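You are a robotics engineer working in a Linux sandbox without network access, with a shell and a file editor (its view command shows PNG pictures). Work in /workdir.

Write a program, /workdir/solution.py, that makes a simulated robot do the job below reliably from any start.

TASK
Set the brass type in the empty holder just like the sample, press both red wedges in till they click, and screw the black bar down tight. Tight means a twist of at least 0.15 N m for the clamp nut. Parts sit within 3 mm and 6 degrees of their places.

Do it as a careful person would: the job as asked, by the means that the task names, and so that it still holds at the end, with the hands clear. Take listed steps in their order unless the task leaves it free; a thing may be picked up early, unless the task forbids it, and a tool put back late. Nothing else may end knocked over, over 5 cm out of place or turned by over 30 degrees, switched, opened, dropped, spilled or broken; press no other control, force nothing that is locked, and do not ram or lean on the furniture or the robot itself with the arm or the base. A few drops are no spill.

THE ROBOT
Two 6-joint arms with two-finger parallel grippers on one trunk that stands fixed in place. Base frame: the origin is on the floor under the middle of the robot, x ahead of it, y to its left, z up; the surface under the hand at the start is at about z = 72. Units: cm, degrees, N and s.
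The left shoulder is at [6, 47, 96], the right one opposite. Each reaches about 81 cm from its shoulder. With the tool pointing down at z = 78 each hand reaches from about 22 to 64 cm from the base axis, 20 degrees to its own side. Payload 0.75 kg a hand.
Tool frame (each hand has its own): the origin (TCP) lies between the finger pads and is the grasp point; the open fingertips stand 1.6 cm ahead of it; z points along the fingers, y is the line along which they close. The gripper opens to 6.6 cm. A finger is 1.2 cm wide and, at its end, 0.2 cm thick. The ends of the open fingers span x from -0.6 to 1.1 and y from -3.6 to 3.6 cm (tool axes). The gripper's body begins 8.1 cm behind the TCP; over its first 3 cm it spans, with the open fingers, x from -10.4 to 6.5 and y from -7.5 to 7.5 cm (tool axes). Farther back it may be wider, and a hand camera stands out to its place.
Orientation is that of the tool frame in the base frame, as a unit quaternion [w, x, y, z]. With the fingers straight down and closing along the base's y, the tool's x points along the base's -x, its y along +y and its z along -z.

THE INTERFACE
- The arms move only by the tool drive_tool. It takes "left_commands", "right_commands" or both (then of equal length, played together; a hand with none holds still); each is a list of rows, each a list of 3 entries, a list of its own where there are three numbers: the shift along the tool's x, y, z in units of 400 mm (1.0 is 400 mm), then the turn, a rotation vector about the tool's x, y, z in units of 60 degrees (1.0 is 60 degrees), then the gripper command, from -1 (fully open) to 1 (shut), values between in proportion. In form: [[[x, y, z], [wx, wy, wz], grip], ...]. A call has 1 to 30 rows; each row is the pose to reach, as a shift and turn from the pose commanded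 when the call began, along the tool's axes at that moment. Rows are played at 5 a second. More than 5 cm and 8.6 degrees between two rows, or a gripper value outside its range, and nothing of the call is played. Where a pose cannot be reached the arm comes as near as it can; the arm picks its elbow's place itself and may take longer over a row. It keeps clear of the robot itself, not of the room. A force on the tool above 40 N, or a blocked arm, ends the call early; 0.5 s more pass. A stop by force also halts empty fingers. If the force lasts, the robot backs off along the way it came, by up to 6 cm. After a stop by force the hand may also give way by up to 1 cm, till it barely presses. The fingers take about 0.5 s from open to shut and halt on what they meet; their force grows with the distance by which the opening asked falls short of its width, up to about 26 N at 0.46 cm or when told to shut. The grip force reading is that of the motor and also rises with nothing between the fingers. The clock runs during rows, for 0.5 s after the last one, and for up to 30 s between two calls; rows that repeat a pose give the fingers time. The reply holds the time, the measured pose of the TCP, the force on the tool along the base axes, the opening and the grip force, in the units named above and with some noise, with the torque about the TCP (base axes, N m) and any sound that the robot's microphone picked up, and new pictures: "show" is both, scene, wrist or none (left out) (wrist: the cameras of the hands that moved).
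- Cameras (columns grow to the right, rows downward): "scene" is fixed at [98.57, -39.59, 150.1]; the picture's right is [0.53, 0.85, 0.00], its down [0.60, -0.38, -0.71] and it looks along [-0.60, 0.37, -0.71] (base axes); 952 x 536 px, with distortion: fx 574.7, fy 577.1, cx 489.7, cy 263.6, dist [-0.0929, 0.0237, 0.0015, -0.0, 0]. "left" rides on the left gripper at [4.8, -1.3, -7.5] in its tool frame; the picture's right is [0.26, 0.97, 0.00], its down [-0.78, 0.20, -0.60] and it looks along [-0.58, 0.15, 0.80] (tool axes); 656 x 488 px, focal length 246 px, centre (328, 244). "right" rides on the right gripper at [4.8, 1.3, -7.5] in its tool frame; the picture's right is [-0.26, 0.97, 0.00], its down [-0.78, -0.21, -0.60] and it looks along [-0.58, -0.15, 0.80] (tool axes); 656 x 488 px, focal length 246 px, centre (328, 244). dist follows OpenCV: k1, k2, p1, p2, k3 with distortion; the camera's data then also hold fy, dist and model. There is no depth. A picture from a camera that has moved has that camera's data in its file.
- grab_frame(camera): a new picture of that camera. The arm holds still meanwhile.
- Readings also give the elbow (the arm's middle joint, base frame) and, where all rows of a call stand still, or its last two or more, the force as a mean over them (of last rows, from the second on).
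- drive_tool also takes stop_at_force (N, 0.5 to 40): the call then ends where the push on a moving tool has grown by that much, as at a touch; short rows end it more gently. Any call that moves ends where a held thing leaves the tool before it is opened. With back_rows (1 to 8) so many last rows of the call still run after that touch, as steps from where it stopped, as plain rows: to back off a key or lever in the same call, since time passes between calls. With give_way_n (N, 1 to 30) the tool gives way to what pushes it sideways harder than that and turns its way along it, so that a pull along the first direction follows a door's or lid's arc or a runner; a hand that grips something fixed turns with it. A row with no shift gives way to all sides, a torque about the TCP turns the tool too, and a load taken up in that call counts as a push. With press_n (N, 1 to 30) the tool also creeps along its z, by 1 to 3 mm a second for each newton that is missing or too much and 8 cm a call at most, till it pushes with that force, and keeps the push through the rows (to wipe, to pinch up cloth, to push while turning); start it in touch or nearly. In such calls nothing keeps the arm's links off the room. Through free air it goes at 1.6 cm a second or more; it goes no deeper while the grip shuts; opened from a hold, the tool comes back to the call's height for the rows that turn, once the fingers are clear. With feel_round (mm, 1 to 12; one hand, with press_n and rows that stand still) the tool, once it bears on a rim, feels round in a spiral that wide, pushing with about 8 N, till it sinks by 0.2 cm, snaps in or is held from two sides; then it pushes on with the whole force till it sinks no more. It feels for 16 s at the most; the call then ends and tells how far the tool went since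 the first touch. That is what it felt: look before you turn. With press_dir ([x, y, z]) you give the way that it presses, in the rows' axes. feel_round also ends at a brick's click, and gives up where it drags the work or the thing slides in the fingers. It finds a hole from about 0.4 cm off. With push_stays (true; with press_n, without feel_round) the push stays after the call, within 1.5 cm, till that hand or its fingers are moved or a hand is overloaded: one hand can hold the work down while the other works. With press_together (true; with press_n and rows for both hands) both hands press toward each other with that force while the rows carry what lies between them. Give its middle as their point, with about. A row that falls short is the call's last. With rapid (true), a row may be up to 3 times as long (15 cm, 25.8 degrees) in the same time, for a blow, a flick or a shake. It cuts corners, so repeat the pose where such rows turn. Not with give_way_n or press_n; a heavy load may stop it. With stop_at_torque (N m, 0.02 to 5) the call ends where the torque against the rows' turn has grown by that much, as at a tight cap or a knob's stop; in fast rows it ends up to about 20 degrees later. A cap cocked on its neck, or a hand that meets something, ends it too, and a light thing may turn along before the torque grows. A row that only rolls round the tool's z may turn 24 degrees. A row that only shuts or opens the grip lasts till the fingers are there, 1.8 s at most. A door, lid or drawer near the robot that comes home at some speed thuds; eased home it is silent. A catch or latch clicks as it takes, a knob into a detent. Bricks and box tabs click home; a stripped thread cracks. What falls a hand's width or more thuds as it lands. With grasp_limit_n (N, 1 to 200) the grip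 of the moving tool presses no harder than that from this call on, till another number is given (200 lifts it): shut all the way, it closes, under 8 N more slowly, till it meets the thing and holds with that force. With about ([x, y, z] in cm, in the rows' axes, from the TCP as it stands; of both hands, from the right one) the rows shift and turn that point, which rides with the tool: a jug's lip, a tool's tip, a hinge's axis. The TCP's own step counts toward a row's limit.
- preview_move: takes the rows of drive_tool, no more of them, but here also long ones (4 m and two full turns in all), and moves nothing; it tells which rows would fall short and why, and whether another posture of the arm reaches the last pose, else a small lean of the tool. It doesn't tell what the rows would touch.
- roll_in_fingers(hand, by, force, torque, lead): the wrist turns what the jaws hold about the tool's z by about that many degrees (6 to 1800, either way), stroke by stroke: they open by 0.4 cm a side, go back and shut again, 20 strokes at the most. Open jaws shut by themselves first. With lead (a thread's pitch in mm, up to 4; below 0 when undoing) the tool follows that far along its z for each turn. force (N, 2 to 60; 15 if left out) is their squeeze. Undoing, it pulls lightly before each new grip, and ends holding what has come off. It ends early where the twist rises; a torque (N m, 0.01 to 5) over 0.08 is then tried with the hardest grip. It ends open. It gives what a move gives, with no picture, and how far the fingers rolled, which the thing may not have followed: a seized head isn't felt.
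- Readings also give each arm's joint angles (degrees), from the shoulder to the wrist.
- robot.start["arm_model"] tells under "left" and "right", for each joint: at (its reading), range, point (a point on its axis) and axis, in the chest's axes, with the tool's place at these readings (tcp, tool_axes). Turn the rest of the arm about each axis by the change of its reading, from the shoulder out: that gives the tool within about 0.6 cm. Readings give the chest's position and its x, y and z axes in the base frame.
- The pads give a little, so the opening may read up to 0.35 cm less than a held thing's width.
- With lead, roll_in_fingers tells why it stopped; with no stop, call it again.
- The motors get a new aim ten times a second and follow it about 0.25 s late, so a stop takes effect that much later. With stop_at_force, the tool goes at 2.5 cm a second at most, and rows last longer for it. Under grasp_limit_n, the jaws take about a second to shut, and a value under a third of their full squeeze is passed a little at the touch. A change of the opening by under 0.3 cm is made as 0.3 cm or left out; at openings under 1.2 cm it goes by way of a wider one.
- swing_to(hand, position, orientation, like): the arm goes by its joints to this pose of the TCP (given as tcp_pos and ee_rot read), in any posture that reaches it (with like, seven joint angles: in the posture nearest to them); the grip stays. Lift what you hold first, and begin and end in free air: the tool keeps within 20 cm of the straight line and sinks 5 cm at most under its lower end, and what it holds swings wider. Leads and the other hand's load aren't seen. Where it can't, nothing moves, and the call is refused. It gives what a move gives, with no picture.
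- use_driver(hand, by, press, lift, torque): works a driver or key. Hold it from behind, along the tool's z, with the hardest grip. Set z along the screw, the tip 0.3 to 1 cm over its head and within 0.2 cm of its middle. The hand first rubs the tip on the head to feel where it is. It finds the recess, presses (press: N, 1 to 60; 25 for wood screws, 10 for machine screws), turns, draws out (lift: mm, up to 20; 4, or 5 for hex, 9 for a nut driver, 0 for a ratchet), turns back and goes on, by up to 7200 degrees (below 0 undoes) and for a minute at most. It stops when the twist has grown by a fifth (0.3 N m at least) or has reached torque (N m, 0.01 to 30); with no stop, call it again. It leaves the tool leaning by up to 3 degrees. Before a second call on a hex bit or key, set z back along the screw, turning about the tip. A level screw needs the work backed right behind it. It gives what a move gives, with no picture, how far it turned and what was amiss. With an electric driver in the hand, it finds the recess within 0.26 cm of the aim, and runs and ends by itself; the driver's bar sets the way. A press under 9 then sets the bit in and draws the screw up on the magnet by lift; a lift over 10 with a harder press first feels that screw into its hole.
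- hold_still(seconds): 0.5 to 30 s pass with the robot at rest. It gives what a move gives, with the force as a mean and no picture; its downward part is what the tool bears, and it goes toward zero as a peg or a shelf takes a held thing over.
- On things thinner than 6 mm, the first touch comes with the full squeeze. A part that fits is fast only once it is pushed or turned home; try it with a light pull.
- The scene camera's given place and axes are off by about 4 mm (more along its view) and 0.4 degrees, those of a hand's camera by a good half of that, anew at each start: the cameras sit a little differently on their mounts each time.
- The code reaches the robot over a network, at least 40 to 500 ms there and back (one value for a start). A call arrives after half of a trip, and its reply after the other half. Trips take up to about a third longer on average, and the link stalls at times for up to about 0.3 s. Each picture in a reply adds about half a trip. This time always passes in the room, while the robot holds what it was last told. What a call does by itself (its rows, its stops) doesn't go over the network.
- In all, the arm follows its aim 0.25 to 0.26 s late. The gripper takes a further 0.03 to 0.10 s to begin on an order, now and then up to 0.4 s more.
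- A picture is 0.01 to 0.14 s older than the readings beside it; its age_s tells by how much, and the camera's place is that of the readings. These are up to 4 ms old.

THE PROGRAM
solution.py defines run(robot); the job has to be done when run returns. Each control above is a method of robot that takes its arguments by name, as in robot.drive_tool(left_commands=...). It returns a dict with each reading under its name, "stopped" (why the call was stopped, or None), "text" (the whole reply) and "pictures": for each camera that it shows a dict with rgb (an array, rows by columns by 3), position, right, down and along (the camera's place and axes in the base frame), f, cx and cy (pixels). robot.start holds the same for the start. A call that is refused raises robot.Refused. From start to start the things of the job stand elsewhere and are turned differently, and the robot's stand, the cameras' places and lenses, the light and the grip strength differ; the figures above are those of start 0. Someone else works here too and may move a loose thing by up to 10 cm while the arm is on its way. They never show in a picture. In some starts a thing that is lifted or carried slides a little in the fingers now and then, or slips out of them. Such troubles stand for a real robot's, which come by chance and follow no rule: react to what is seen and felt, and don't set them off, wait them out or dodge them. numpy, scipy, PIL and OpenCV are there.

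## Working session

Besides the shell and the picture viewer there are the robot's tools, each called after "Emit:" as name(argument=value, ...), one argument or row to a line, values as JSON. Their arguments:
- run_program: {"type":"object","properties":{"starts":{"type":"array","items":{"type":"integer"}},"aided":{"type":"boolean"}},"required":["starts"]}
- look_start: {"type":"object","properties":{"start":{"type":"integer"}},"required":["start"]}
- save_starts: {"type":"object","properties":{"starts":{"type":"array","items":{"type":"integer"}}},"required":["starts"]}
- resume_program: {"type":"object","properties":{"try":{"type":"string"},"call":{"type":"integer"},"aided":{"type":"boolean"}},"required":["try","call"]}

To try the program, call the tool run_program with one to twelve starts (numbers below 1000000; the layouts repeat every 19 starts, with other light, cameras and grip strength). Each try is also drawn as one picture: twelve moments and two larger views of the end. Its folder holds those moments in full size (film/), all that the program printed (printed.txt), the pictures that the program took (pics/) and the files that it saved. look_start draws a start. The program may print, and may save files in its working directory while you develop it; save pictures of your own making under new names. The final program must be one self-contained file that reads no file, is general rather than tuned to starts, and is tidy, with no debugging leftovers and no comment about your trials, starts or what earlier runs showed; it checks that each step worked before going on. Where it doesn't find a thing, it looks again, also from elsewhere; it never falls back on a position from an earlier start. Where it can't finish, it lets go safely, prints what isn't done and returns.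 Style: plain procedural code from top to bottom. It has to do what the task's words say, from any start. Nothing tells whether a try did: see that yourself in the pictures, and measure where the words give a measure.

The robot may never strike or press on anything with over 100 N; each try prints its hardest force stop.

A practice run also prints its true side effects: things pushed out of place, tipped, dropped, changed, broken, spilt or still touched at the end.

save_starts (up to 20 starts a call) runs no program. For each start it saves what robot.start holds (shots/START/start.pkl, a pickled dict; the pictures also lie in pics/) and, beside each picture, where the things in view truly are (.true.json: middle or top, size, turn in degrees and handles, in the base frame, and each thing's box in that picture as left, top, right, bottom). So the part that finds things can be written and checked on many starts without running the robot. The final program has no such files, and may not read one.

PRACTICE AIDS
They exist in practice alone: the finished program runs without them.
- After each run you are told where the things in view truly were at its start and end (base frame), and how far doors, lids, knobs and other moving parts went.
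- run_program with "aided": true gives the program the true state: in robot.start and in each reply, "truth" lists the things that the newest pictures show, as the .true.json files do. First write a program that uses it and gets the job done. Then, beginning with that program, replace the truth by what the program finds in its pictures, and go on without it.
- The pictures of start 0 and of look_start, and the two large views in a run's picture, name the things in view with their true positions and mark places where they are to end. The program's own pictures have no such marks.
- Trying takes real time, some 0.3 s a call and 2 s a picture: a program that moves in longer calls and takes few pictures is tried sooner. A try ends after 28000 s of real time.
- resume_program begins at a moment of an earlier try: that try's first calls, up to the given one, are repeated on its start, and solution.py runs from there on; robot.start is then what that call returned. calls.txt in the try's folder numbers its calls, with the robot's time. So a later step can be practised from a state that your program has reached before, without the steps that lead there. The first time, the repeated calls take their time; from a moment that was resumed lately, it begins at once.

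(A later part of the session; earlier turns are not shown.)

```bash
cd /workdir; cat src/60*
```

```text
# ---------------------------------------------------------------- moving about and looking

# Loose parts are sought in ZONE. The rest of the bench, behind the work and to its sides, is kept clear of.
ZONE = (-18, 14, -48, 54)
BENCH = [box(np.eye(4), (10.5, -38, 0), (60, -14, 3.2)), box(np.eye(4), (11, -14, 0), (60, 26, 2.6)),
         box(np.eye(4), (8.5, -70, 0), (60, -39, 36)), box(np.eye(4), (18, 33, 0), (60, 70, 60)),
         box(np.eye(4), (26, -70, 0), (60, 70, 60))]
TIP = np.array([.22, 0, 1.75])
PALM = np.vstack([grid(-4, 6.5, -7.5, 7.5, -8.1, 1.5).reshape(-1, 3)[::3], rectangle(-4, 6.5, -7.5, 7.5, -8.1),
                  grid(-10.5, -10.5, -3, 3, -9.5, 1)[0], grid(-11.5, -11.5, -3, 3, -11.6, 1)[0],
                  grid(-7.5, -7.5, -3, 3, -8.8, 1.5)[0], rectangle(-4, 4, -4, 4, -20)])
PARKED = np.array([10, -30, 110, 0, 90, 0.])
TRAVEL_HEIGHT = 6.


def hand_points(opening):
    """Points all over the gripper, in the tool's frame."""
    points = [PALM]
    for side in (-1, 1):
        rings = finger_corners(opening, side)
        rings = np.concatenate([np.linspace(rings[0], rings[1], 8), rings[2:]])
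        points += [rings.reshape(-1, 3), ((rings[:, ::2] + rings[:, 1::2]) / 2).reshape(-1, 3)]
    return np.vstack(points)


def all_boxes(parts):
    return [solid for part in parts for solid in part_boxes(part.kind, part.pose)]


def obstacles(without=None):
    return all_boxes(part for part in state.parts if part is not without and not part.hand) + holder_boxes() + state.sample_boxes


def clearance(poses, points, boxes, enough=1.):
    """For each pose, how far the points that ride on it stay from the table, the bench and the boxes."""
    spots = np.float32(points @ np.swapaxes(poses[:, :3, :3], 1, 2) + poses[:, None, :3, 3])
    least = spots[..., 2].min(1).clip(None, enough)
    low = spots[..., 2] < 5 + enough
    for solids, chosen in ((boxes + BENCH[:2], low), (BENCH[2:], spots[..., 0] > 8 - enough)):
        owners, (x, y, z) = np.nonzero(chosen)[0], spots[chosen].T.copy()
        for pose, half in solids:
            span = abs(pose[:3, :3]) @ half + enough
            near = np.flatnonzero((abs(y - pose[1, 3]) < span[1]) & (abs(x - pose[0, 3]) < span[0]))
            beyond = abs((np.c_[x[near], y[near], z[near]] - pose[:3, 3]) @ pose[:3, :3]) - half
            np.minimum.at(least, owners[near], size(beyond.clip(0)) + beyond.max(1).clip(None, 0))
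    return least


def tool_now(hand):
    return tool_pose(hand, state.joints[hand])


def held_by(hand):
    return next((part for part in state.parts if part.hand == hand), None)


def riding_points(hand):
    part = held_by(hand)
    points = hand_points(state.opening[hand])
    return np.vstack([points, carry(inverse(part.grasp), part_corners(part.kind))]) if part else points


def move(hand, tools, speed=8., forces=(), **options):
    """Moves the tool straight through true poses, pushing at each with a force (N) if given."""
    corners, line, pushes = [tool_now(hand)] + list(tools), [], []
    forces = np.vstack([np.zeros(3), *forces, np.zeros((len(tools) - len(forces), 3))])
    for i in range(len(tools)):
        step = gap(corners[i], corners[i + 1])
        count = int(max(size(step[:3]), size(step[3:]) / 6)) + 1
        line += list(nudged(corners[i], np.arange(1, count + 1)[:, None] / count * step))
        pushes += list(np.linspace(forces[i], forces[i + 1], count + 1)[1:])
    joints = joints_for(hand, np.array(line))
    if joint_room(joints[-1]) < -2:
        raise Trouble("a pose is out of reach")
    path = [q + COMPLIANCE * np.degrees(push @ jacobian(q, TIP)[:3]) / 100
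            for q, push in zip(joints, pushes) if joint_room(q) >= -2]
    return follow(hand, path, speed, **options)


def ease(hand):
    """Takes the push off a hand and leaves it where it is."""
    play(hand, [state.joints[hand] - SAG * weight_torques(hand, state.joints[hand])])


def settle(hand, tool, within=(.2, .2, .2, 9), point=TIP, tries=4):
    """Moves on toward a pose till a point of the tool is near enough to its place, and its yaw too."""
    goal, extra, last = tool @ frame(point), np.zeros(6), np.zeros(6)
    for _ in range(tries):
        miss = gap(tool_now(hand) @ frame(point), goal)
        if (abs(miss[[0, 1, 2, 5]]) < within).all():
            break
        extra, last = np.where(miss * last > .01, extra + .5 * miss, extra / 2).clip(-.3, .3), miss
        move(hand, [nudged(goal, extra) @ frame(np.negative(point))])
    say('settled', _, gap(goal, tool_now(hand) @ frame(point))[[0, 1, 2, 5]])  # DEV


def set_jaws(hand, opening, rows=3):
    state.asked[hand] = float(np.clip(opening, 0, FULL_OPENING))
    play(hand, [state.aim[hand]] * rows)


def rise(hand, speed=8.):
    """Lifts the hand and what it holds straight up, above everything on the table."""
    tool = tool_now(hand)
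    height = TRAVEL_HEIGHT - carry(tool, riding_points(hand))[:, 2].min()
    if height > .7:
        joints = joints_for(hand, shift(z=np.linspace(0, height, 6)[1:]) @ tool)
        for i in np.flatnonzero(joint_room(joints) < 0):
            joints[i] = (joints[i - 1] if i else state.joints[hand]) - [0, height / 5, 0, 0, 0, 0]
        follow(hand, joints, speed)


def travel(hand, goal):
    """Takes a hand through free air to joint readings, a part without tipping it. The other hand gets out of the way."""
    other = HANDS[hand == "left"]
    if goal is not PARKED and abs(state.joints[other] - PARKED).max() > 8:
        travel(other, PARKED)
    rise(hand)
    path, points = np.linspace(state.joints[hand], goal, 17), riding_points(hand)
    step = gap(tool_now(hand), tool_pose(hand, goal))
    for way_round in (1 - 360 / max(size(step[3:]), 1), 1) if held_by(hand) else ():
        level = joints_for(hand, nudged(tool_now(hand), np.linspace(0, step * np.repeat((1, way_round), 3), 17)))
        if joint_room(level[1:-1]).min() > 0 and abs(np.diff(level, axis=0)).max() < 35:
            path = level
    for _ in range(60):
        tools = tool_pose(hand, path[1:-1])
        low = (points @ tools[:, 2, :3].T + tools[:, 2, 3]).min(0) < TRAVEL_HEIGHT + np.minimum(
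            2, .08 * abs(goal - path[0]).max()) * np.sin(np.arange(1, 16) * np.pi / 16) - .5
        tight = low | (clearance(tools, points, [], 2.) < 2) | (joint_room(path[1:-1]) < -1)
        if not tight.any():
            break
        path[1:-1, 1] -= np.convolve(tight, [.3, .7, .3], "same").clip(0, 1) * .7
    follow(hand, path[1:], 22., rest=2)


def sight_holder(view, near):
    """Moves a view's pose so that it is exact near a point of the holder, if enough of that shows."""
    others = all_boxes(state.parts)
    pose, share, _ = fit_part([view], "holder", np.eye(4), np.array([.25, .25, .2, .4, .4, .4]), frame(near), others, (12, 7, 4, 2))
    say('holder', share, gap(frame(near), pose @ frame(near)))  # DEV
    if share > .8:
        view.pose = exact = inverse(pose) @ view.pose
        if sight_camera(view, ((3, 2),), others):
            calibrate()
        view.pose = exact


def look(points, weights, distance, favour=lambda eyes: 1):
    """Takes the picture that shows most of the weighted points. Gives it, and how well it shows each."""
    best, count, random = (0, None), 1500, state.random
    for hand in HANDS:
        mount = state.model.arms[hand].mount
        tools = (turn(2, random.uniform(-180, 180, count)) @ turn(1, 180 - random.uniform(0, 45, count))
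                 @ turn(2, random.uniform(-180, 180, count)))
        rays = np.c_[random.uniform(-.4, .4, count), random.uniform(-.65, -.45, count), np.ones(count)]
        aimed = carry(mount, rays / size(rays)[:, None] * distance)
        targets = points[random.choice(len(points), count, p=weights / weights.sum())]
        tools[:, :3, 3] = targets - (tools[:, :3, :3] @ aimed[..., None])[..., 0]
        joints, riding = joints_for(hand, tools), riding_points(hand)
        usable = (joint_room(joints) > 4) & ((riding @ tools[:, 2, :3].T + tools[:, 2, 3]).min(0) > TRAVEL_HEIGHT - .5)
        usable[usable] = clearance(tools[usable], riding, [], 2.5) > 2.4
        cameras, joints = tools[usable] @ mount, joints[usable]
        rays = points - cameras[:, None, :3, 3]
        x, y, z = np.moveaxis(rays @ cameras[:, :3, :3], -1, 0)
        shown = (abs(x) < 1.15 * z) & (y > -.88 * z) & (y < -.3 * z)
        shown = shown * np.clip((-rays[..., 2] / size(rays) - .55) / .3, 0, 1) * np.clip(3.6 - 2.3 * size(rays) / distance, 0, 1)
        effort = abs(joints - state.joints[hand]).max(1, initial=0) + 60 * (abs(state.joints[hand] - PARKED).max() < 8)
        scores = shown @ weights * favour(cameras[:, :3, 3]) / (1 + effort / 500)
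        if scores.max(initial=0) > best[0]:
            best = (scores.max(), hand, joints[scores.argmax()], shown[scores.argmax()])
    if not best[0]:
        raise Trouble("no camera can be brought to see the place")
    travel(*best[1:3])
    view = snap(best[1])
    if sight_camera(view, ((8, 0), (3, 3), (3, 2)), all_boxes(state.parts) + state.sample_boxes):
        calibrate()
    return view, best[3]


def look_closely(place, views, others):
    """Takes a picture of a place, past the other things and from another side than some views."""
    def favour(eyes):
        apart = [size(unit(eyes - place) - unit(view.pose[:3, 3] - place)) for view in views]
        return np.min([np.full(len(eyes), .7)] + apart, 0) * np.where(behind(place, eyes, others, .1), .2, 1)

    view = look(place[None], np.ones(1), 16, favour)[0]
    if (abs(place[:2]) < (HOLDER_X + 2, HOLDER_Y + 2)).all():
        sight_holder(view, place)
    return view


# ---------------------------------------------------------------- knowing where the parts are

def middle(part):
    return carry(part.pose, (0, 0, SOLIDS[part.kind][-1][1][2] / 2))


def beside_holder(part):
    return size((abs(middle(part)[:2]) - (HOLDER_X, HOLDER_Y)).clip(0))


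def part_room(part, step=np.eye(4)):
    """How far a part stays from the table and the other things, once it is moved by a step."""
    points = np.vstack([np.linspace(a, b, 7) for a, b in itertools.combinations(part_corners(part.kind), 2)])
    return clearance((step @ part.pose)[None], points, obstacles(part))[0]


def in_full_sight(view, part):
    points = carry(part.pose, np.r_[part_corners(part.kind), [(0, 0, 1)]])
    eye, top = view.pose[:3, 3], points[:, 2] > points[:, 2].mean()
    return (in_sight(view, project(view, points), 12).all() and size(points[-1] - eye) < min(27, 1.5 * eye[2])
            and not behind(eye, points[top], obstacles(part)).any())


def take_stock(view, zone=ZONE):
    """Brings the list of loose parts up to date with a view."""
    fixed = holder_boxes() + state.sample_boxes + [
        solid for part in state.parts if part.placed or part.hand for solid in part_boxes(part.kind, part.pose)]
    finds = spot_faces(view, list(GLYPHS), 0, zone, fixed) + spot_faces(view, ["nut"], 0, zone, fixed)
    finds += spot_wedges(view, zone, fixed) + spot_bar(view, ZONE, fixed)
    finds = [find for find in finds if beside_holder(find) > .6]
    loose = [part for part in state.parts if not (part.placed or part.hand) and beside_holder(part) > 0]
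    for find in finds:
        find.worth = find.match / size(middle(find) - view.pose[:3, 3])
        same = [part for part in loose if size(middle(part) - middle(find)) < 1.4 or part.kind == find.kind == "bar"]
        part = same[0] if same else Record(**vars(find), hand=None, placed=False, up=np.zeros(3))
        if not same:
            state.parts.append(part)
        elif find.worth > part.worth or size(middle(part) - middle(find)) > .5:
            vars(part).update(vars(find))
        if part.kind == "wedge":
            part.up = part.pose[:3, 2] * (part.pose[:3, 2] @ (part.up + which_way_up(view, find.pose, fixed)))
            part.pose = part.pose @ UPSIDE_DOWN if part.pose[:3, 2] @ part.up < 0 else part.pose
    for part in loose:
        if all(size(middle(part) - middle(find)) > 1.4 for find in finds) and in_full_sight(view, part):
            if fit_part([view], part.kind, part.pose, others=obstacles(part))[1] < .6:
                state.parts = [other for other in state.parts if other is not part]


def missing():
    return state.wanted - Counter(part.kind for part in state.parts)


def stray_places(view):
    """Where a view shows brass or red that belongs to no known part, if a type or a wedge is missing."""
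    marks = [box(shift(x, 6.15, FLOOR), (-1, -.75, 0), (1, .75, .01)) for x in (-ROW_X, ROW_X)]
    hidden = covered(view, all_boxes(state.parts) + state.sample_boxes + marks + BENCH[:2])
    zone = np.add(ZONE, (2.5, -2.5, 0, 0))
    kinds = {"wedge" if kind == "wedge" else "type" for kind in missing() if kind not in ("bar", "nut")}
    return [place for kind in kinds for place in blots(view, tint(view, kind) * (1 - hidden), zone, .4)]


def seek_stray(place):
    """Looks at a place from three sides, for a missing part that has toppled or fallen onto something."""
    views, fits, place = [], [], place + (0, 0, 1)
    while missing() and len(views) < 3:
        views.append(look_closely(place, views, obstacles()))
        take_stock(views[-1])
    for kind in missing():
        if kind == "nut":
            zone = (place[0] - 8, place[0] + 8, place[1] - 14, place[1] + 14)
            guesses = [find.pose for view in views for level in (FLOOR, RIM + .5, 3.3, STUD_TOP) for find in spot_faces(view, [kind], level, zone)]
        elif kind == "bar":
            guesses = [shift(z=z) @ state.last_pose for z in np.arange(-7, .5, .7)]
        else:
            guesses = [locate_stray(views, kind, place, obstacles())[1]]
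        fits.append((*ranked_fits(views, kind, guesses, ANYHOW, obstacles())[0], kind))
    score, pose, kind = max(fits, key=lambda fit: fit[0], default=(0, None, None))
    say('stray', kind, place, score, pose is not None and gap(np.eye(4), pose))  # DEV
    part = Record(kind=kind, pose=pose, hand=None, placed=False, up=np.zeros(3), worth=1.)
    if score > .4 and all(size(middle(part) - middle(other)) > 1.2 for other in state.parts) and abs(part_room(part)) < .6:
        state.parts.append(part)
        state.last_seen = middle(part)


def survey(near=None):
    """Looks over the table, first near a place if one is given, till every part is accounted for."""
    points = grid(ZONE[0] + 3, ZONE[1] - 4, ZONE[2] + 5, ZONE[3] - 6, 2., 2.5).reshape(-1, 3)
    weights = np.ones(len(points)) if near is None else .02 + np.exp(-(size(points - near * (1, 1, 0)) / 10)**2)
    tried = []
    for count in range(24):
        if not missing():
            return
        say('missing', *missing())  # DEV
        view, shown = look(points, weights, 23)
        weights *= 1 - .9 * shown
        take_stock(view)
        places = stray_places(view) if near is not None or count > 7 else []
        if near is not None and count % 6 == 2:
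            places, tried = places + [near.clip(None, (99, 99, 2))], []
        for place in places:
            if missing() and all(size(place - old) > 2.5 for old in tried):
                seek_stray(place)
                tried.append(place)
    if missing():
        raise Trouble("not to be found: " + ", ".join(missing()))
```

```bash
cd /workdir; cat src/70*
```

```text
# ---------------------------------------------------------------- taking and putting down

DENSITY = {"wedge": .001, "nut": .006, "bar": .006}
PLAY = 1.3


def weight_of(kind):
    return sum(np.prod(np.subtract(high, low)) for low, high in SOLIDS[kind]) * DENSITY.get(kind, .007)


@functools.cache
def grasps(kind):
    """Ways to hold a part: tool poses in its frame, the widths between the jaws and what each costs."""
    if kind in ("nut", "bar"):
        width, height = (2 * NUT_RADIUS, .65) if kind == "nut" else (2 * KNOB_RADIUS, 1.6)
        jaws = [(turn(2, yaw), width) for yaw in range(0, 180, 15)]
        spots, tilts = [(0, 0, height + z) for z in (0, .15)], np.arange(-45, 46, 7.5)
    elif kind == "wedge":
        jaws = [(np.eye(4), 2 * WEDGE_HALF), (turn(2, 90), WIDTH[kind]), (turn(0, 90), WEDGE_TOP)]
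        spots, tilts = [(x, 0, 1.3 + z) for x, z in ((0, 0), (-.25, 0), (.25, 0), (0, -.3), (0, .3))], np.arange(0, 360, 7.5)
    else:
        slant = np.degrees(np.arctan2(WIDTH[kind], 2 * BODY_HALF))
        jaws = [(np.eye(4), 2 * BODY_HALF), (turn(2, 90), WIDTH[kind])]
        jaws += [(turn(2, side * slant), size((WIDTH[kind], 2 * BODY_HALF))) for side in (-1, 1)]
        spots = [(x, 0, 1.6 + z) for x, z in ((0, 0), (0, .5), (-.35, .25), (.35, .25), (-.45, .7), (.45, .7))]
        tilts = np.arange(0, 360, 7.5)
    ways = [(frame(spot) @ axes @ turn(1, 180 + tilt) @ turn(2, flip) @ frame(-TIP), width, size(np.subtract(spot, spots[0])))
            for (axes, width), spot, tilt, flip in itertools.product(jaws, spots, tilts, (0, 180))]
    tools, widths, costs = map(np.array, zip(*ways))
    if kind in GLYPHS:
        corners, tips = abs(tools[:, :2, 1]).max(1) < .95, (tools @ frame(TIP))[:, :3, 3]
        past = (tips[:, :2] * tools[:, :2, 2]).sum(1)
        kept = ~corners | ((tools[:, 2, 2] < -.55) & (past > -.01) & (past < .3))
        tools, widths, costs = tools[kept], widths[kept], (costs + 2.5 * corners)[kept]
    return Record(tool=tools, held=tools, width=widths, cost=costs)


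def rough_grasps(part, count=9000):
    """Askew and shallow grasps, to get a part out of a tight place. The jaws then square the part up."""
    ways, uniform = grasps(part.kind), state.random.uniform
    chosen = state.random.choice(np.flatnonzero((part.pose @ ways.tool)[:, 2, 2] < -.6), count)
    tips = part.pose @ ways.tool[chosen] @ frame(TIP)
    top = carry(part.pose, part_corners(part.kind))[:, 2].max()
    level = abs(tips[:, 2, 1]) < .3
    lift, lean, yaw = uniform(0, 1, count) * (top - .35 - tips[:, 2, 3]), uniform(-20, 20, count), uniform(-15, 15, count)
    held = shift(z=lift) @ tips
    askew = nudged(held, np.c_[np.zeros((count, 3)), tips[:, :3, 0] * lean[:, None] + np.outer(yaw, (0, 0, 1))])
    tool, held = ((inverse(part.pose) @ poses @ frame(-TIP))[level] for poses in (askew, held))
    return Record(tool=tool, held=held, width=ways.width[chosen][level],
                  cost=(ways.cost[chosen] + lift + (lean / 20)**2 + (yaw / 15)**2)[level])


def pose_costs(hand, tools, openings, boxes, least=.12):
    """What it costs a hand to work at each tool pose; infinite where it cannot."""
    shape, tools = tools.shape[:-2], tools.reshape(-1, 4, 4)
    openings, costs = np.broadcast_to(openings, shape).ravel(), np.full(len(tools), np.inf)
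    chosen = np.flatnonzero(tools[:, 2, 2] < -.6)
    joints, raised = joints_for(hand, tools[chosen]), joints_for(hand, shift(z=5.) @ tools[chosen])
    room = np.minimum(joint_room(joints), joint_room(raised) + 2)
    good = (room > 3) & (abs(joints - raised).max(1) < 40)
    chosen, joints, room = chosen[good], joints[good], room[good]
    costs[chosen] = 6 / room + 2 * (1 + tools[chosen, 2, 2]) + (35 - joints[:, 2]).clip(0) / 20 + (25 - joints[:, 4]).clip(0) / 20
    for opening in np.unique(openings[chosen]):
        some = chosen[openings[chosen] == opening]
        space = clearance(tools[some], hand_points(opening), boxes, .8)
        costs[some] += np.where(space > least, 6 * (.8 - space)**2, np.inf)
    return costs.reshape(shape)


def cheapest(costs, count):
    order = np.argsort(costs)[:count]
    return order[np.isfinite(costs[order])]


def free_spots(part, count):
    """Places on bare table, well away from other things and within reach of both arms if possible."""
    spots = grid(-13, 5, -16, 40, 0, 1).reshape(-1, 3)
    bare = cv2.blur(table_texture(state.scene)[1], (5 * MAP_SCALE,) * 2)
    bare = sample(bare, (spots[None, :, 1::-1] - MAP[0, 0, 1::-1]) * MAP_SCALE)[0]
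    space = np.full(len(spots), 6.)
    for pose, half in obstacles(part):
        space = np.minimum(space, size((abs((spots + (0, 0, 1) - pose[:3, 3]) @ pose[:3, :3]) - half).clip(0)))
    reach = np.max([size(spots[:, :2] - state.model.arms[hand].shoulder[:2, 3]) for hand in HANDS], 0)
    scores = np.where((space > 3) & (bare > .5), space + 3 * bare - reach / 4 + 100, 0)
    chosen = []
    while len(chosen) < count and scores.max() > 0:
        chosen.append(spots[scores.argmax()])
        scores[size(spots - chosen[-1]) < 5] = 0
    return chosen


def resting_places(part):
    """Poses in which a part may be put down on the table: upright, or also lying if it is not upright now."""
    rests = resting_poses(part.kind)[:1 if part.pose[2, 2] > .7 else 5]
    stops = np.array([frame(spot) @ turn(2, yaw) @ rest for spot in free_spots(part, 4)
                      for yaw in range(0, 360, 15) for rest in rests]).reshape(-1, 4, 4)
    if part.kind == "bar":
        return stops[clearance(stops, grid(-BAR_LENGTH / 2, BAR_LENGTH / 2, 0, 0, 1.9, .6)[:, 0], obstacles(part), 2.) > 1.8]
    return stops


def taking_costs(part, ways, play=PLAY, boxes=None, least=.12):
    boxes = obstacles(part) if boxes is None else boxes
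    return np.array([ways.cost + pose_costs(hand, part.pose @ ways.tool, ways.width + play, boxes, least) for hand in HANDS])


def plan_grasp(part, goal_costs, direct=True):
    """Chooses a hand and a grasp. Where none serves the goal too, it also gives a pose to put the part down in."""
    ways, boxes, play = grasps(part.kind), obstacles(part), PLAY
    take, finish = taking_costs(part, ways), np.array([goal_costs(hand, ways.tool, ways.width) for hand in HANDS])
    h, way = np.unravel_index((take + finish).argmin(), take.shape)
    best = Record(cost=(take + finish)[h, way] if direct else np.inf, hand=HANDS[h], grasp=ways.tool[way],
                  held=ways.tool[way], width=ways.width[way], play=play, stop=None)
    if best.cost < 9:
        return best
    stops = resting_places(part)

    def at_stops(hand, options, some):
        return pose_costs(hand, stops[:, None] @ options.held[some], options.width[some] + PLAY, boxes) + options.cost[some]

    onward = np.full(len(stops), np.inf)
    for hand, last in zip(HANDS, finish):
        some = cheapest(last + ways.cost + 3 * (ways.cost > .45), 40)
        onward = np.minimum(onward, (at_stops(hand, ways, some) + last[some]).min(1, initial=np.inf))
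    if part.pose[2, 2] < .7:
        between = np.hstack([at_stops(hand, ways, np.flatnonzero(ways.cost == 0)) for hand in HANDS])
        for _ in range(2):
            onward = np.minimum(onward, 3 + (between + (between + onward[:, None]).min(0, initial=np.inf)).min(1))
    for rough in (False, True):
        if rough:
            ways, play = rough_grasps(part), .9
            take = taking_costs(part, ways, play, least=-.05) + 4
        for hand, first in zip(HANDS, take):
            some = cheapest(first, 30) if rough else np.union1d(cheapest(first, 30), cheapest(first + 99 * (ways.cost > 0), 60))
            costs = at_stops(hand, ways, some) + first[some] + onward[:, None] + 3
            if costs.min(initial=np.inf) < best.cost:
                stop, way = np.unravel_index(costs.argmin(), costs.shape)
                best = Record(cost=costs.min(), hand=hand, grasp=ways.tool[some[way]], held=ways.held[some[way]],
                              width=ways.width[some[way]], play=play, stop=stops[stop])
        if take.min() < 3.5 and np.isfinite(best.cost):
            break
    return best


def hover(hand, tool):
    """Brings the hand over a pose, at the height for travel."""
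    height = max(TRAVEL_HEIGHT - carry(tool, riding_points(hand))[:, 2].min(), .5)
    joints = joints_for(hand, shift(z=height) @ tool)
    if joint_room(joints) < -1:
        raise Trouble("a pose is out of reach")
    travel(hand, joints)


def fit_in_hand(view, kind, tool, grasp):
    """The best of several fits round the grasp that is expected: a score, and the part's pose."""
    view = Record(**{**vars(view), "hidden": cv2.erode(view.hidden, np.ones((13, 13)))})
    tip, best = tool @ frame(TIP), (-1, None)
    spread, doubt = {"bar": ([.12, .08, .1, 3, 4, 1], .1), "nut": ([.15, .1, .1, .5, 1, .5], .15),
                     "wedge": ([.15, .1, .08, .3, .3, .3], .3)}.get(kind, ([.2, .12, .15, 1, .7, 1], .12))
    slides = [(x, z, 0, 0) for x, z in ((0, 0), (-.2, 0), (.2, 0), (0, .4), (-.45, 0), (.45, 0), (0, -.4), (-.4, .6), (.4, .6), (0, 1))]
    swings = [(x, z, swing, 0) for swing in (-8, 8, -16, 16, -26, 26) for x, z, _, _ in slides[:4]]
    pitches = [(0, 0, swing, pitch) for swing in (0, -6, 6) for pitch in (-2, 2, -4, 4, -6.5, 6.5) if kind == "bar"]
    for tried, (x, z, swing, pitch) in enumerate(slides + swings + pitches):
        tipped = nudged(tip, np.r_[0, 0, 0, pitch * unit(np.cross(tip[:3, 1], (0, 0, 1)))])
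        start = tipped @ shift(x, 0, z) @ turn(1, swing) @ frame(-TIP) @ inverse(grasp)
        pose, share, misfit = fit_part([view], kind, start, spread, tip, reaches=(10, 5, 3, 2)[kind != "bar":],
                                       silhouette=CONTRAST if kind == "wedge" else None)
        slid = gap(tip, pose @ grasp @ frame(TIP))
        score = share * (1 - misfit) - doubt * (size(slid[:3]) + bool(swing) * (kind != "bar")) - .003 * size(slid[3:])
        best = max(best, (score, pose), key=lambda fit: fit[0])
        if tried >= 2 and best[0] > .7:
            break
    return best


def see_in_hand(part, over_holder=False):
    """Finds out how a part now sits between the fingers. Over the holder, the grasp takes up the arm's error too."""
    hand = part.hand
    view = snap(hand)
    score, part.pose = fit_in_hand(view, part.kind, tool_now(hand), part.grasp)
    say('in hand', part.kind, score, state.opening[hand], gap(frame(TIP), inverse(tool_now(hand)) @ part.pose @ part.grasp @ frame(TIP)))  # DEV
    if score < .25 or state.opening[hand] < part.width - .6:
        raise Trouble("the " + part.kind + " is not in the hand as it should be")
    if over_holder:
        seen = inverse(view.pose) @ part.pose
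        sight_holder(view, part.pose[:3, 3])
        part.pose = view.pose @ seen
    part.grasp = inverse(part.pose) @ tool_now(hand)


def sight_costs(hand, tools):
    """What it costs that the hand's camera looks at the fingertips aslant and not from straight above."""
    ray = tools[..., :3, :3] @ (TIP - MOUNT[hand][:3, 3])
    return 15 * (1 + ray[..., 2] / size(ray))


def take(part, plan):
    """Picks a part up, after a last look from just above. Tells whether it still lay where it was."""
    hand = plan.hand
    say('plan', part.kind, hand, float(plan.cost), gap(np.eye(4), part.pose), 'tilt', np.degrees(np.arccos(-(part.pose @ plan.grasp)[2, 2])), 'w', plan.width, plan.stop is not None and gap(np.eye(4), plan.stop))  # DEV
    state.asked[hand] = FULL_OPENING
    hover(hand, part.pose @ plan.grasp)
    view = snap(hand)
    pose, share, _ = fit_part([view], part.kind, part.pose, ON_TABLE * [1, 1, 4, 2, 2, part.kind != "nut"],
                              others=obstacles(part), reaches=(12, 8, 5, 3, 2))
    just_found = not beside_holder(part) or state.last_seen is not None and size(middle(part) - state.last_seen) < .4
    if share < .55 and not just_found:
        say('not there', share)  # DEV
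        forget(part)
        take_stock(view)
        survey(state.last_seen)
        return False
    part.pose, state.last_seen = pose if share > .55 else part.pose, None
    tool = part.pose @ plan.grasp
    state.asked[hand] = plan.width + plan.play
    move(hand, [shift(z=tool_now(hand)[2, 3] - tool[2, 3] - .3) @ tool, tool])
    settle(hand, tool)
    set_jaws(hand, 0, 4)
    if abs(state.opening[hand] - plan.width + .15) > .4:
        set_jaws(hand, plan.width + plan.play)
        forget(part)
        raise Trouble("the fingers missed the " + part.kind)
    off = carry(inverse(tool) @ tool_now(hand), TIP) - TIP
    part.grasp, part.hand, part.width, part.taken = plan.held @ shift(off[0], 0, off[2]), hand, plan.width, tool
    state.load[hand] = weight_of(part.kind)
    rise(hand)
    return True


def let_go(part, play=PLAY):
    hand = part.hand
    part.pose = tool_now(hand) @ inverse(part.grasp)
    part.hand, state.load[hand] = None, 0.
    set_jaws(hand, part.width + play)


def put_down(part, pose, checked=True):
    hand = part.hand
    hover(hand, pose @ part.grasp)
    if checked:
        see_in_hand(part)
    move(hand, [shift(z=.8) @ pose @ part.grasp, shift(z=-.25) @ pose @ part.grasp], 6.)
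    let_go(part)
    part.pose, part.up = shift(*part.pose[:2, 3] - pose[:2, 3]) @ pose, pose[:3, 2] * size(part.up)
    rise(hand)


def loose_parts(kind):
    """The parts of a kind that are not yet in place; only those in the holder if there are any."""
    parts = [part for part in state.parts if part.kind == kind and not part.placed]
    return [part for part in parts if carry(part.pose, part_corners(kind))[:, 2].min() > .7] or parts


def fetch(kind, goal_costs):
    """Gets a loose part of a kind into a hand, held in a way that suits its goal."""
    looks = 0
    survey()
    for _ in range(16):
        unclear = [part for part in loose_parts(kind) if kind == "wedge" and size(part.up) < .3 and looks < 8]
        if unclear and beside_holder(unclear[0]):
            take_stock(look(middle(unclear[0])[None], np.ones(1), 16)[0])
            survey(middle(unclear[0]))
            looks += 1
            continue
        plans = [(plan_grasp(part, goal_costs, not unclear and (kind not in GLYPHS or part.pose[2, 2] > .7)), part)
                 for part in loose_parts(kind)]
        plan, part = min(plans, key=lambda pair: pair[0].cost)
        upright = part.pose[2, 2] > .7
        if not np.isfinite(plan.cost):
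            work_loose(part)
        elif take(part, plan):
            if plan.stop is None:
                return part
            put_down(part, plan.stop)
            if kind in GLYPHS and not upright and part.pose[2, 2] > .7:
                forget(part)
        survey(state.last_seen)
    raise Trouble("the " + kind + " could not be picked up")


def inspect(part, hand, seats, play, mishaps):
    """Tells whether a part has one of its proper poses in the holder, within a play, and notes its pose.

    The hand that is over it looks first. In doubt, it is looked at from two more sides.
    """
    set_jaws(hand, FULL_OPENING, 2)
    views = [snap(hand)]
    sight_holder(views[0], part.pose[:3, 3])
    for enough in (.6, .55, .4):
        seated, astray = (ranked_fits(views[-2:], part.kind, guesses, spread, obstacles(part))[0]
                          for guesses, spread in ((seats, play), (mishaps, ANYHOW)))
        say('inspected', part.kind, seated[0], gap(seats[0], seated[1])[:3], astray[0], gap(seats[0], astray[1]).round(1))  # DEV
        if seated[0] > max(enough, astray[0] - .1):
            part.pose = seated[1]
            return True
        if len(views) < 3:
            views.append(look_closely(middle(part) + (0, 0, 1), views[1:], obstacles(part)))
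    part.pose = astray[1]
    if astray[0] < .45:
        forget(part)
    return False


def forget(part):
    """Drops a part from the list, so that it is sought anew."""
    state.parts = [other for other in state.parts if other is not part]
    state.last_seen, state.last_pose = middle(part), part.pose


def free_hands():
    """Puts down whatever a hand still holds, and lifts both hands clear."""
    for hand in HANDS:
        part = held_by(hand)
        set_jaws(hand, state.asked[hand] if part else max(state.asked[hand], state.opening[hand] + .6))
        if part:
            part.pose = tool_now(hand) @ inverse(part.grasp)
        if part and state.opening[hand] < part.width - .8:
            forget(part)
            state.load[hand] = 0.
        rise(hand)
        if held_by(hand):
            stops = resting_places(part)
            costs = pose_costs(hand, stops @ part.grasp, part.width + PLAY, obstacles(), 0.)
            put_down(part, stops[costs.argmin()] if np.isfinite(costs).any() else part.taken @ inverse(part.grasp), False)


FINGER_TURNS = np.array([turn(2, azimuth) @ turn(1, 180 - tilt) @ turn(2, roll) for azimuth in range(0, 360, 15)
                         for tilt in np.arange(0, 53, 7.5) for roll in range(0, 360, 15)])


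def choose_finger(tools, costs_for):
    """The hand and the pose, out of many, that serve best to push a part with the shut fingertips."""
    costs = np.array([costs_for(hand) + (abs(state.joints[hand] - PARKED).max() < 8) * .3
                      + abs(np.nan_to_num(joints_for(hand, tools)) - state.joints[hand]).max(1) / 600 for hand in HANDS])
    if not np.isfinite(costs).any():
        return None, None
    hand, way = np.unravel_index(costs.argmin(), costs.shape)
    say('finger', HANDS[hand], float(costs.min()), 'tilt', np.degrees(np.arccos(-tools[way, 2, 2])), joints_for(HANDS[hand], tools[way]))  # DEV
    return HANDS[hand], tools[way]


def poke_pose(part, point):
    """A hand, and a pose in which its shut fingertips bear on a point of a part from above."""
    tools = FINGER_TURNS.copy()
    tips = np.vstack([finger_corners(0, side)[0] for side in (-1, 1)]) @ np.swapaxes(tools[:, :3, :3], 1, 2)
    bearing = np.exp(-tips[..., 2:] / .15)
    tools[:, :3, 3] = point - np.c_[((tips * bearing).sum(1) / bearing.sum(1))[:, :2], tips[..., 2].min(1)]
    return choose_finger(tools, lambda hand: pose_costs(hand, tools, 0., obstacles(part), 0.)
                         + (np.nan_to_num(joints_for(hand, tools)[:, 1]) - 61).clip(0))


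def shove_pose(part, azimuth, length):
    """A hand, and a pose in which its shut fingertips bear low on a part's side, to push it a length along.

    Of the bar, the higher end is pushed.
    """
    pose, corners = part.pose, part_corners(part.kind)[-8:]
    if part.kind == "bar":
        pose, corners = pose @ shift(9.6 * np.sign(pose[2, 0])), part_corners("bar")[:8] * (.13, 1, 1)
    corners = carry(pose, corners)
    course = shift(*corners.mean(0)[:2], corners[:, 2].min()) @ turn(2, azimuth)
    low, high = (bound(carry(inverse(course), corners), 0) for bound in (np.min, np.max))
    tools = course @ shift(low[0], 0, 1) @ FINGER_TURNS @ frame(-TIP)
    turns = FINGER_TURNS[np.max([joint_room(joints_for(hand, tools)) for hand in HANDS], 0) > -3]
    spots = frame(grid(0, 0, .45 - high[1], high[1] - .45, 0, (high[1] - .45) / 1.01)[:, 0])
    tools = (shift(z=np.arange(.5, 1.5, .3))[:, None, None] @ spots[:, None] @ turns @ frame(-TIP)).reshape(-1, 4, 4)
    points = np.vstack([np.linspace(*finger_corners(0, side)[:2], 30)[:20, 2:].reshape(-1, 3) for side in (-1, 1)])
    x, y, z = np.moveaxis(np.float32(points @ np.swapaxes(tools[:, :3, :3], 1, 2) + tools[:, None, :3, 3]), -1, 0)
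    x = np.where((abs(y) < high[1] + .1) & (z < high[2] + .15), x, -9)
    bearing = np.exp((x - x.max(1, keepdims=True)) / .05)
    side, height = ((values * bearing).sum(1) / bearing.sum(1) for values in (y, z))
    costs = 4 * (height - .6).clip(0) + abs(side) + 2 * (x.max(1) - x[:, [0, 1, 40, 41]].max(1))
    chosen = cheapest(np.where(height < min(1.7, high[2] - .3), costs, np.inf), 9000)
    tools = course @ shift(low[0] - x.max(1)[chosen]) @ tools[chosen]
    before, after = (course @ shift(step) @ inverse(course) @ tools for step in (-.4, length + .1))
    say('shove options', len(chosen))  # DEV
    return choose_finger(tools, lambda hand: costs[chosen] + (
        pose_costs(hand, before, 0., obstacles(part), .05) + pose_costs(hand, after, 0., obstacles(part), .05)) / 2)


def reach_finger(hand, part, tool):
    """Brings shut fingertips to just above a pose. Gives what makes up for the arm's error there."""
    state.asked[hand] = FULL_OPENING
    hover(hand, tool)
    view = snap(hand)
    sight_holder(view, part.pose[:3, 3])
    error = tool_now(hand) @ state.model.arms[hand].mount @ inverse(view.pose)
    set_jaws(hand, 0.)
    move(hand, [error @ shift(z=2.) @ tool, error @ shift(z=.5) @ tool], 6.)
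    return error


def press(part, point, forces, drag=(0, 0, 0)):
    """Presses down on a point of a part with one force after another, and steers it aside by a drag.

    Gives the hand, and whether there was a click.
    """
    hand, tool = poke_pose(part, point)
    if not hand:
        raise Trouble("no finger can get at the " + part.kind)
    tool = reach_finger(hand, part, tool) @ tool
    settle(hand, shift(z=.3) @ tool, (.1, .1, .3, 9))
    state.heard, push, clicked = "", np.zeros(3), False
    for force in forces:
        push[2] = -force
        move(hand, [tool], 6., [push], rest=2)
        miss = carry(tool, TIP) + drag - carry(tool_now(hand), TIP)
        say('press', force, -miss, push[:2], state.joints[hand][1], state.heard)  # DEV
        clicked = "snap" in state.heard or "click" in state.heard
        if clicked or miss[2] > 1:
            break
        push = (push + 7 * miss).clip(-7, 7)
    move(hand, [shift(z=.5) @ tool_now(hand)], 3.)
    rise(hand)
    return hand, clicked


def shove(part, azimuth, length, force=1.):
    """Pushes a part a length along. Gives the hand, if one could get at it."""
    hand, tool = shove_pose(part, azimuth, length)
    if hand:
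        way = turn(2, azimuth)[:3, 0]
        tool = reach_finger(hand, part, frame(-.4 * way) @ tool) @ tool
        move(hand, [frame(-.4 * way) @ tool], 6.)
        move(hand, [frame(length * way) @ tool] * 2, 2.5, [.7 * way, force * way], rest=2)
        say('shoved', gap(frame(length * way) @ tool @ frame(TIP), tool_now(hand) @ frame(TIP))[:3])  # DEV
        move(hand, [frame(max(length - .5, -.4) * way) @ shift(z=.2) @ tool])
        part.pose = frame(length * way) @ part.pose
        rise(hand)
    return hand


def work_loose(part):
    """Pushes a part that no hand can take toward a place where one could."""
    pushes = []
    for azimuth, length in itertools.product(range(0, 360, 30), (.8, 1.6, 3.)):
        way = turn(2, azimuth)[:3, 0]
        if min(part_room(part, frame(share * length * way) @ shift(z=.3)) for share in (.5, 1)) > min(part_room(part), 0):
            moved = Record(kind=part.kind, pose=frame(length * way) @ part.pose)
            cost = taking_costs(moved, grasps(part.kind), boxes=obstacles(part), least=-.1).min()
            pushes.append((min(cost, 30) + way[0] * length + state.random.uniform(), azimuth, length))
    for _, azimuth, length in sorted(pushes)[:12]:
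        if shove(part, azimuth, length):
            say('worked loose', part.kind, azimuth, length)  # DEV
            return forget(part)
    raise Trouble("no hand can get at the " + part.kind)
```

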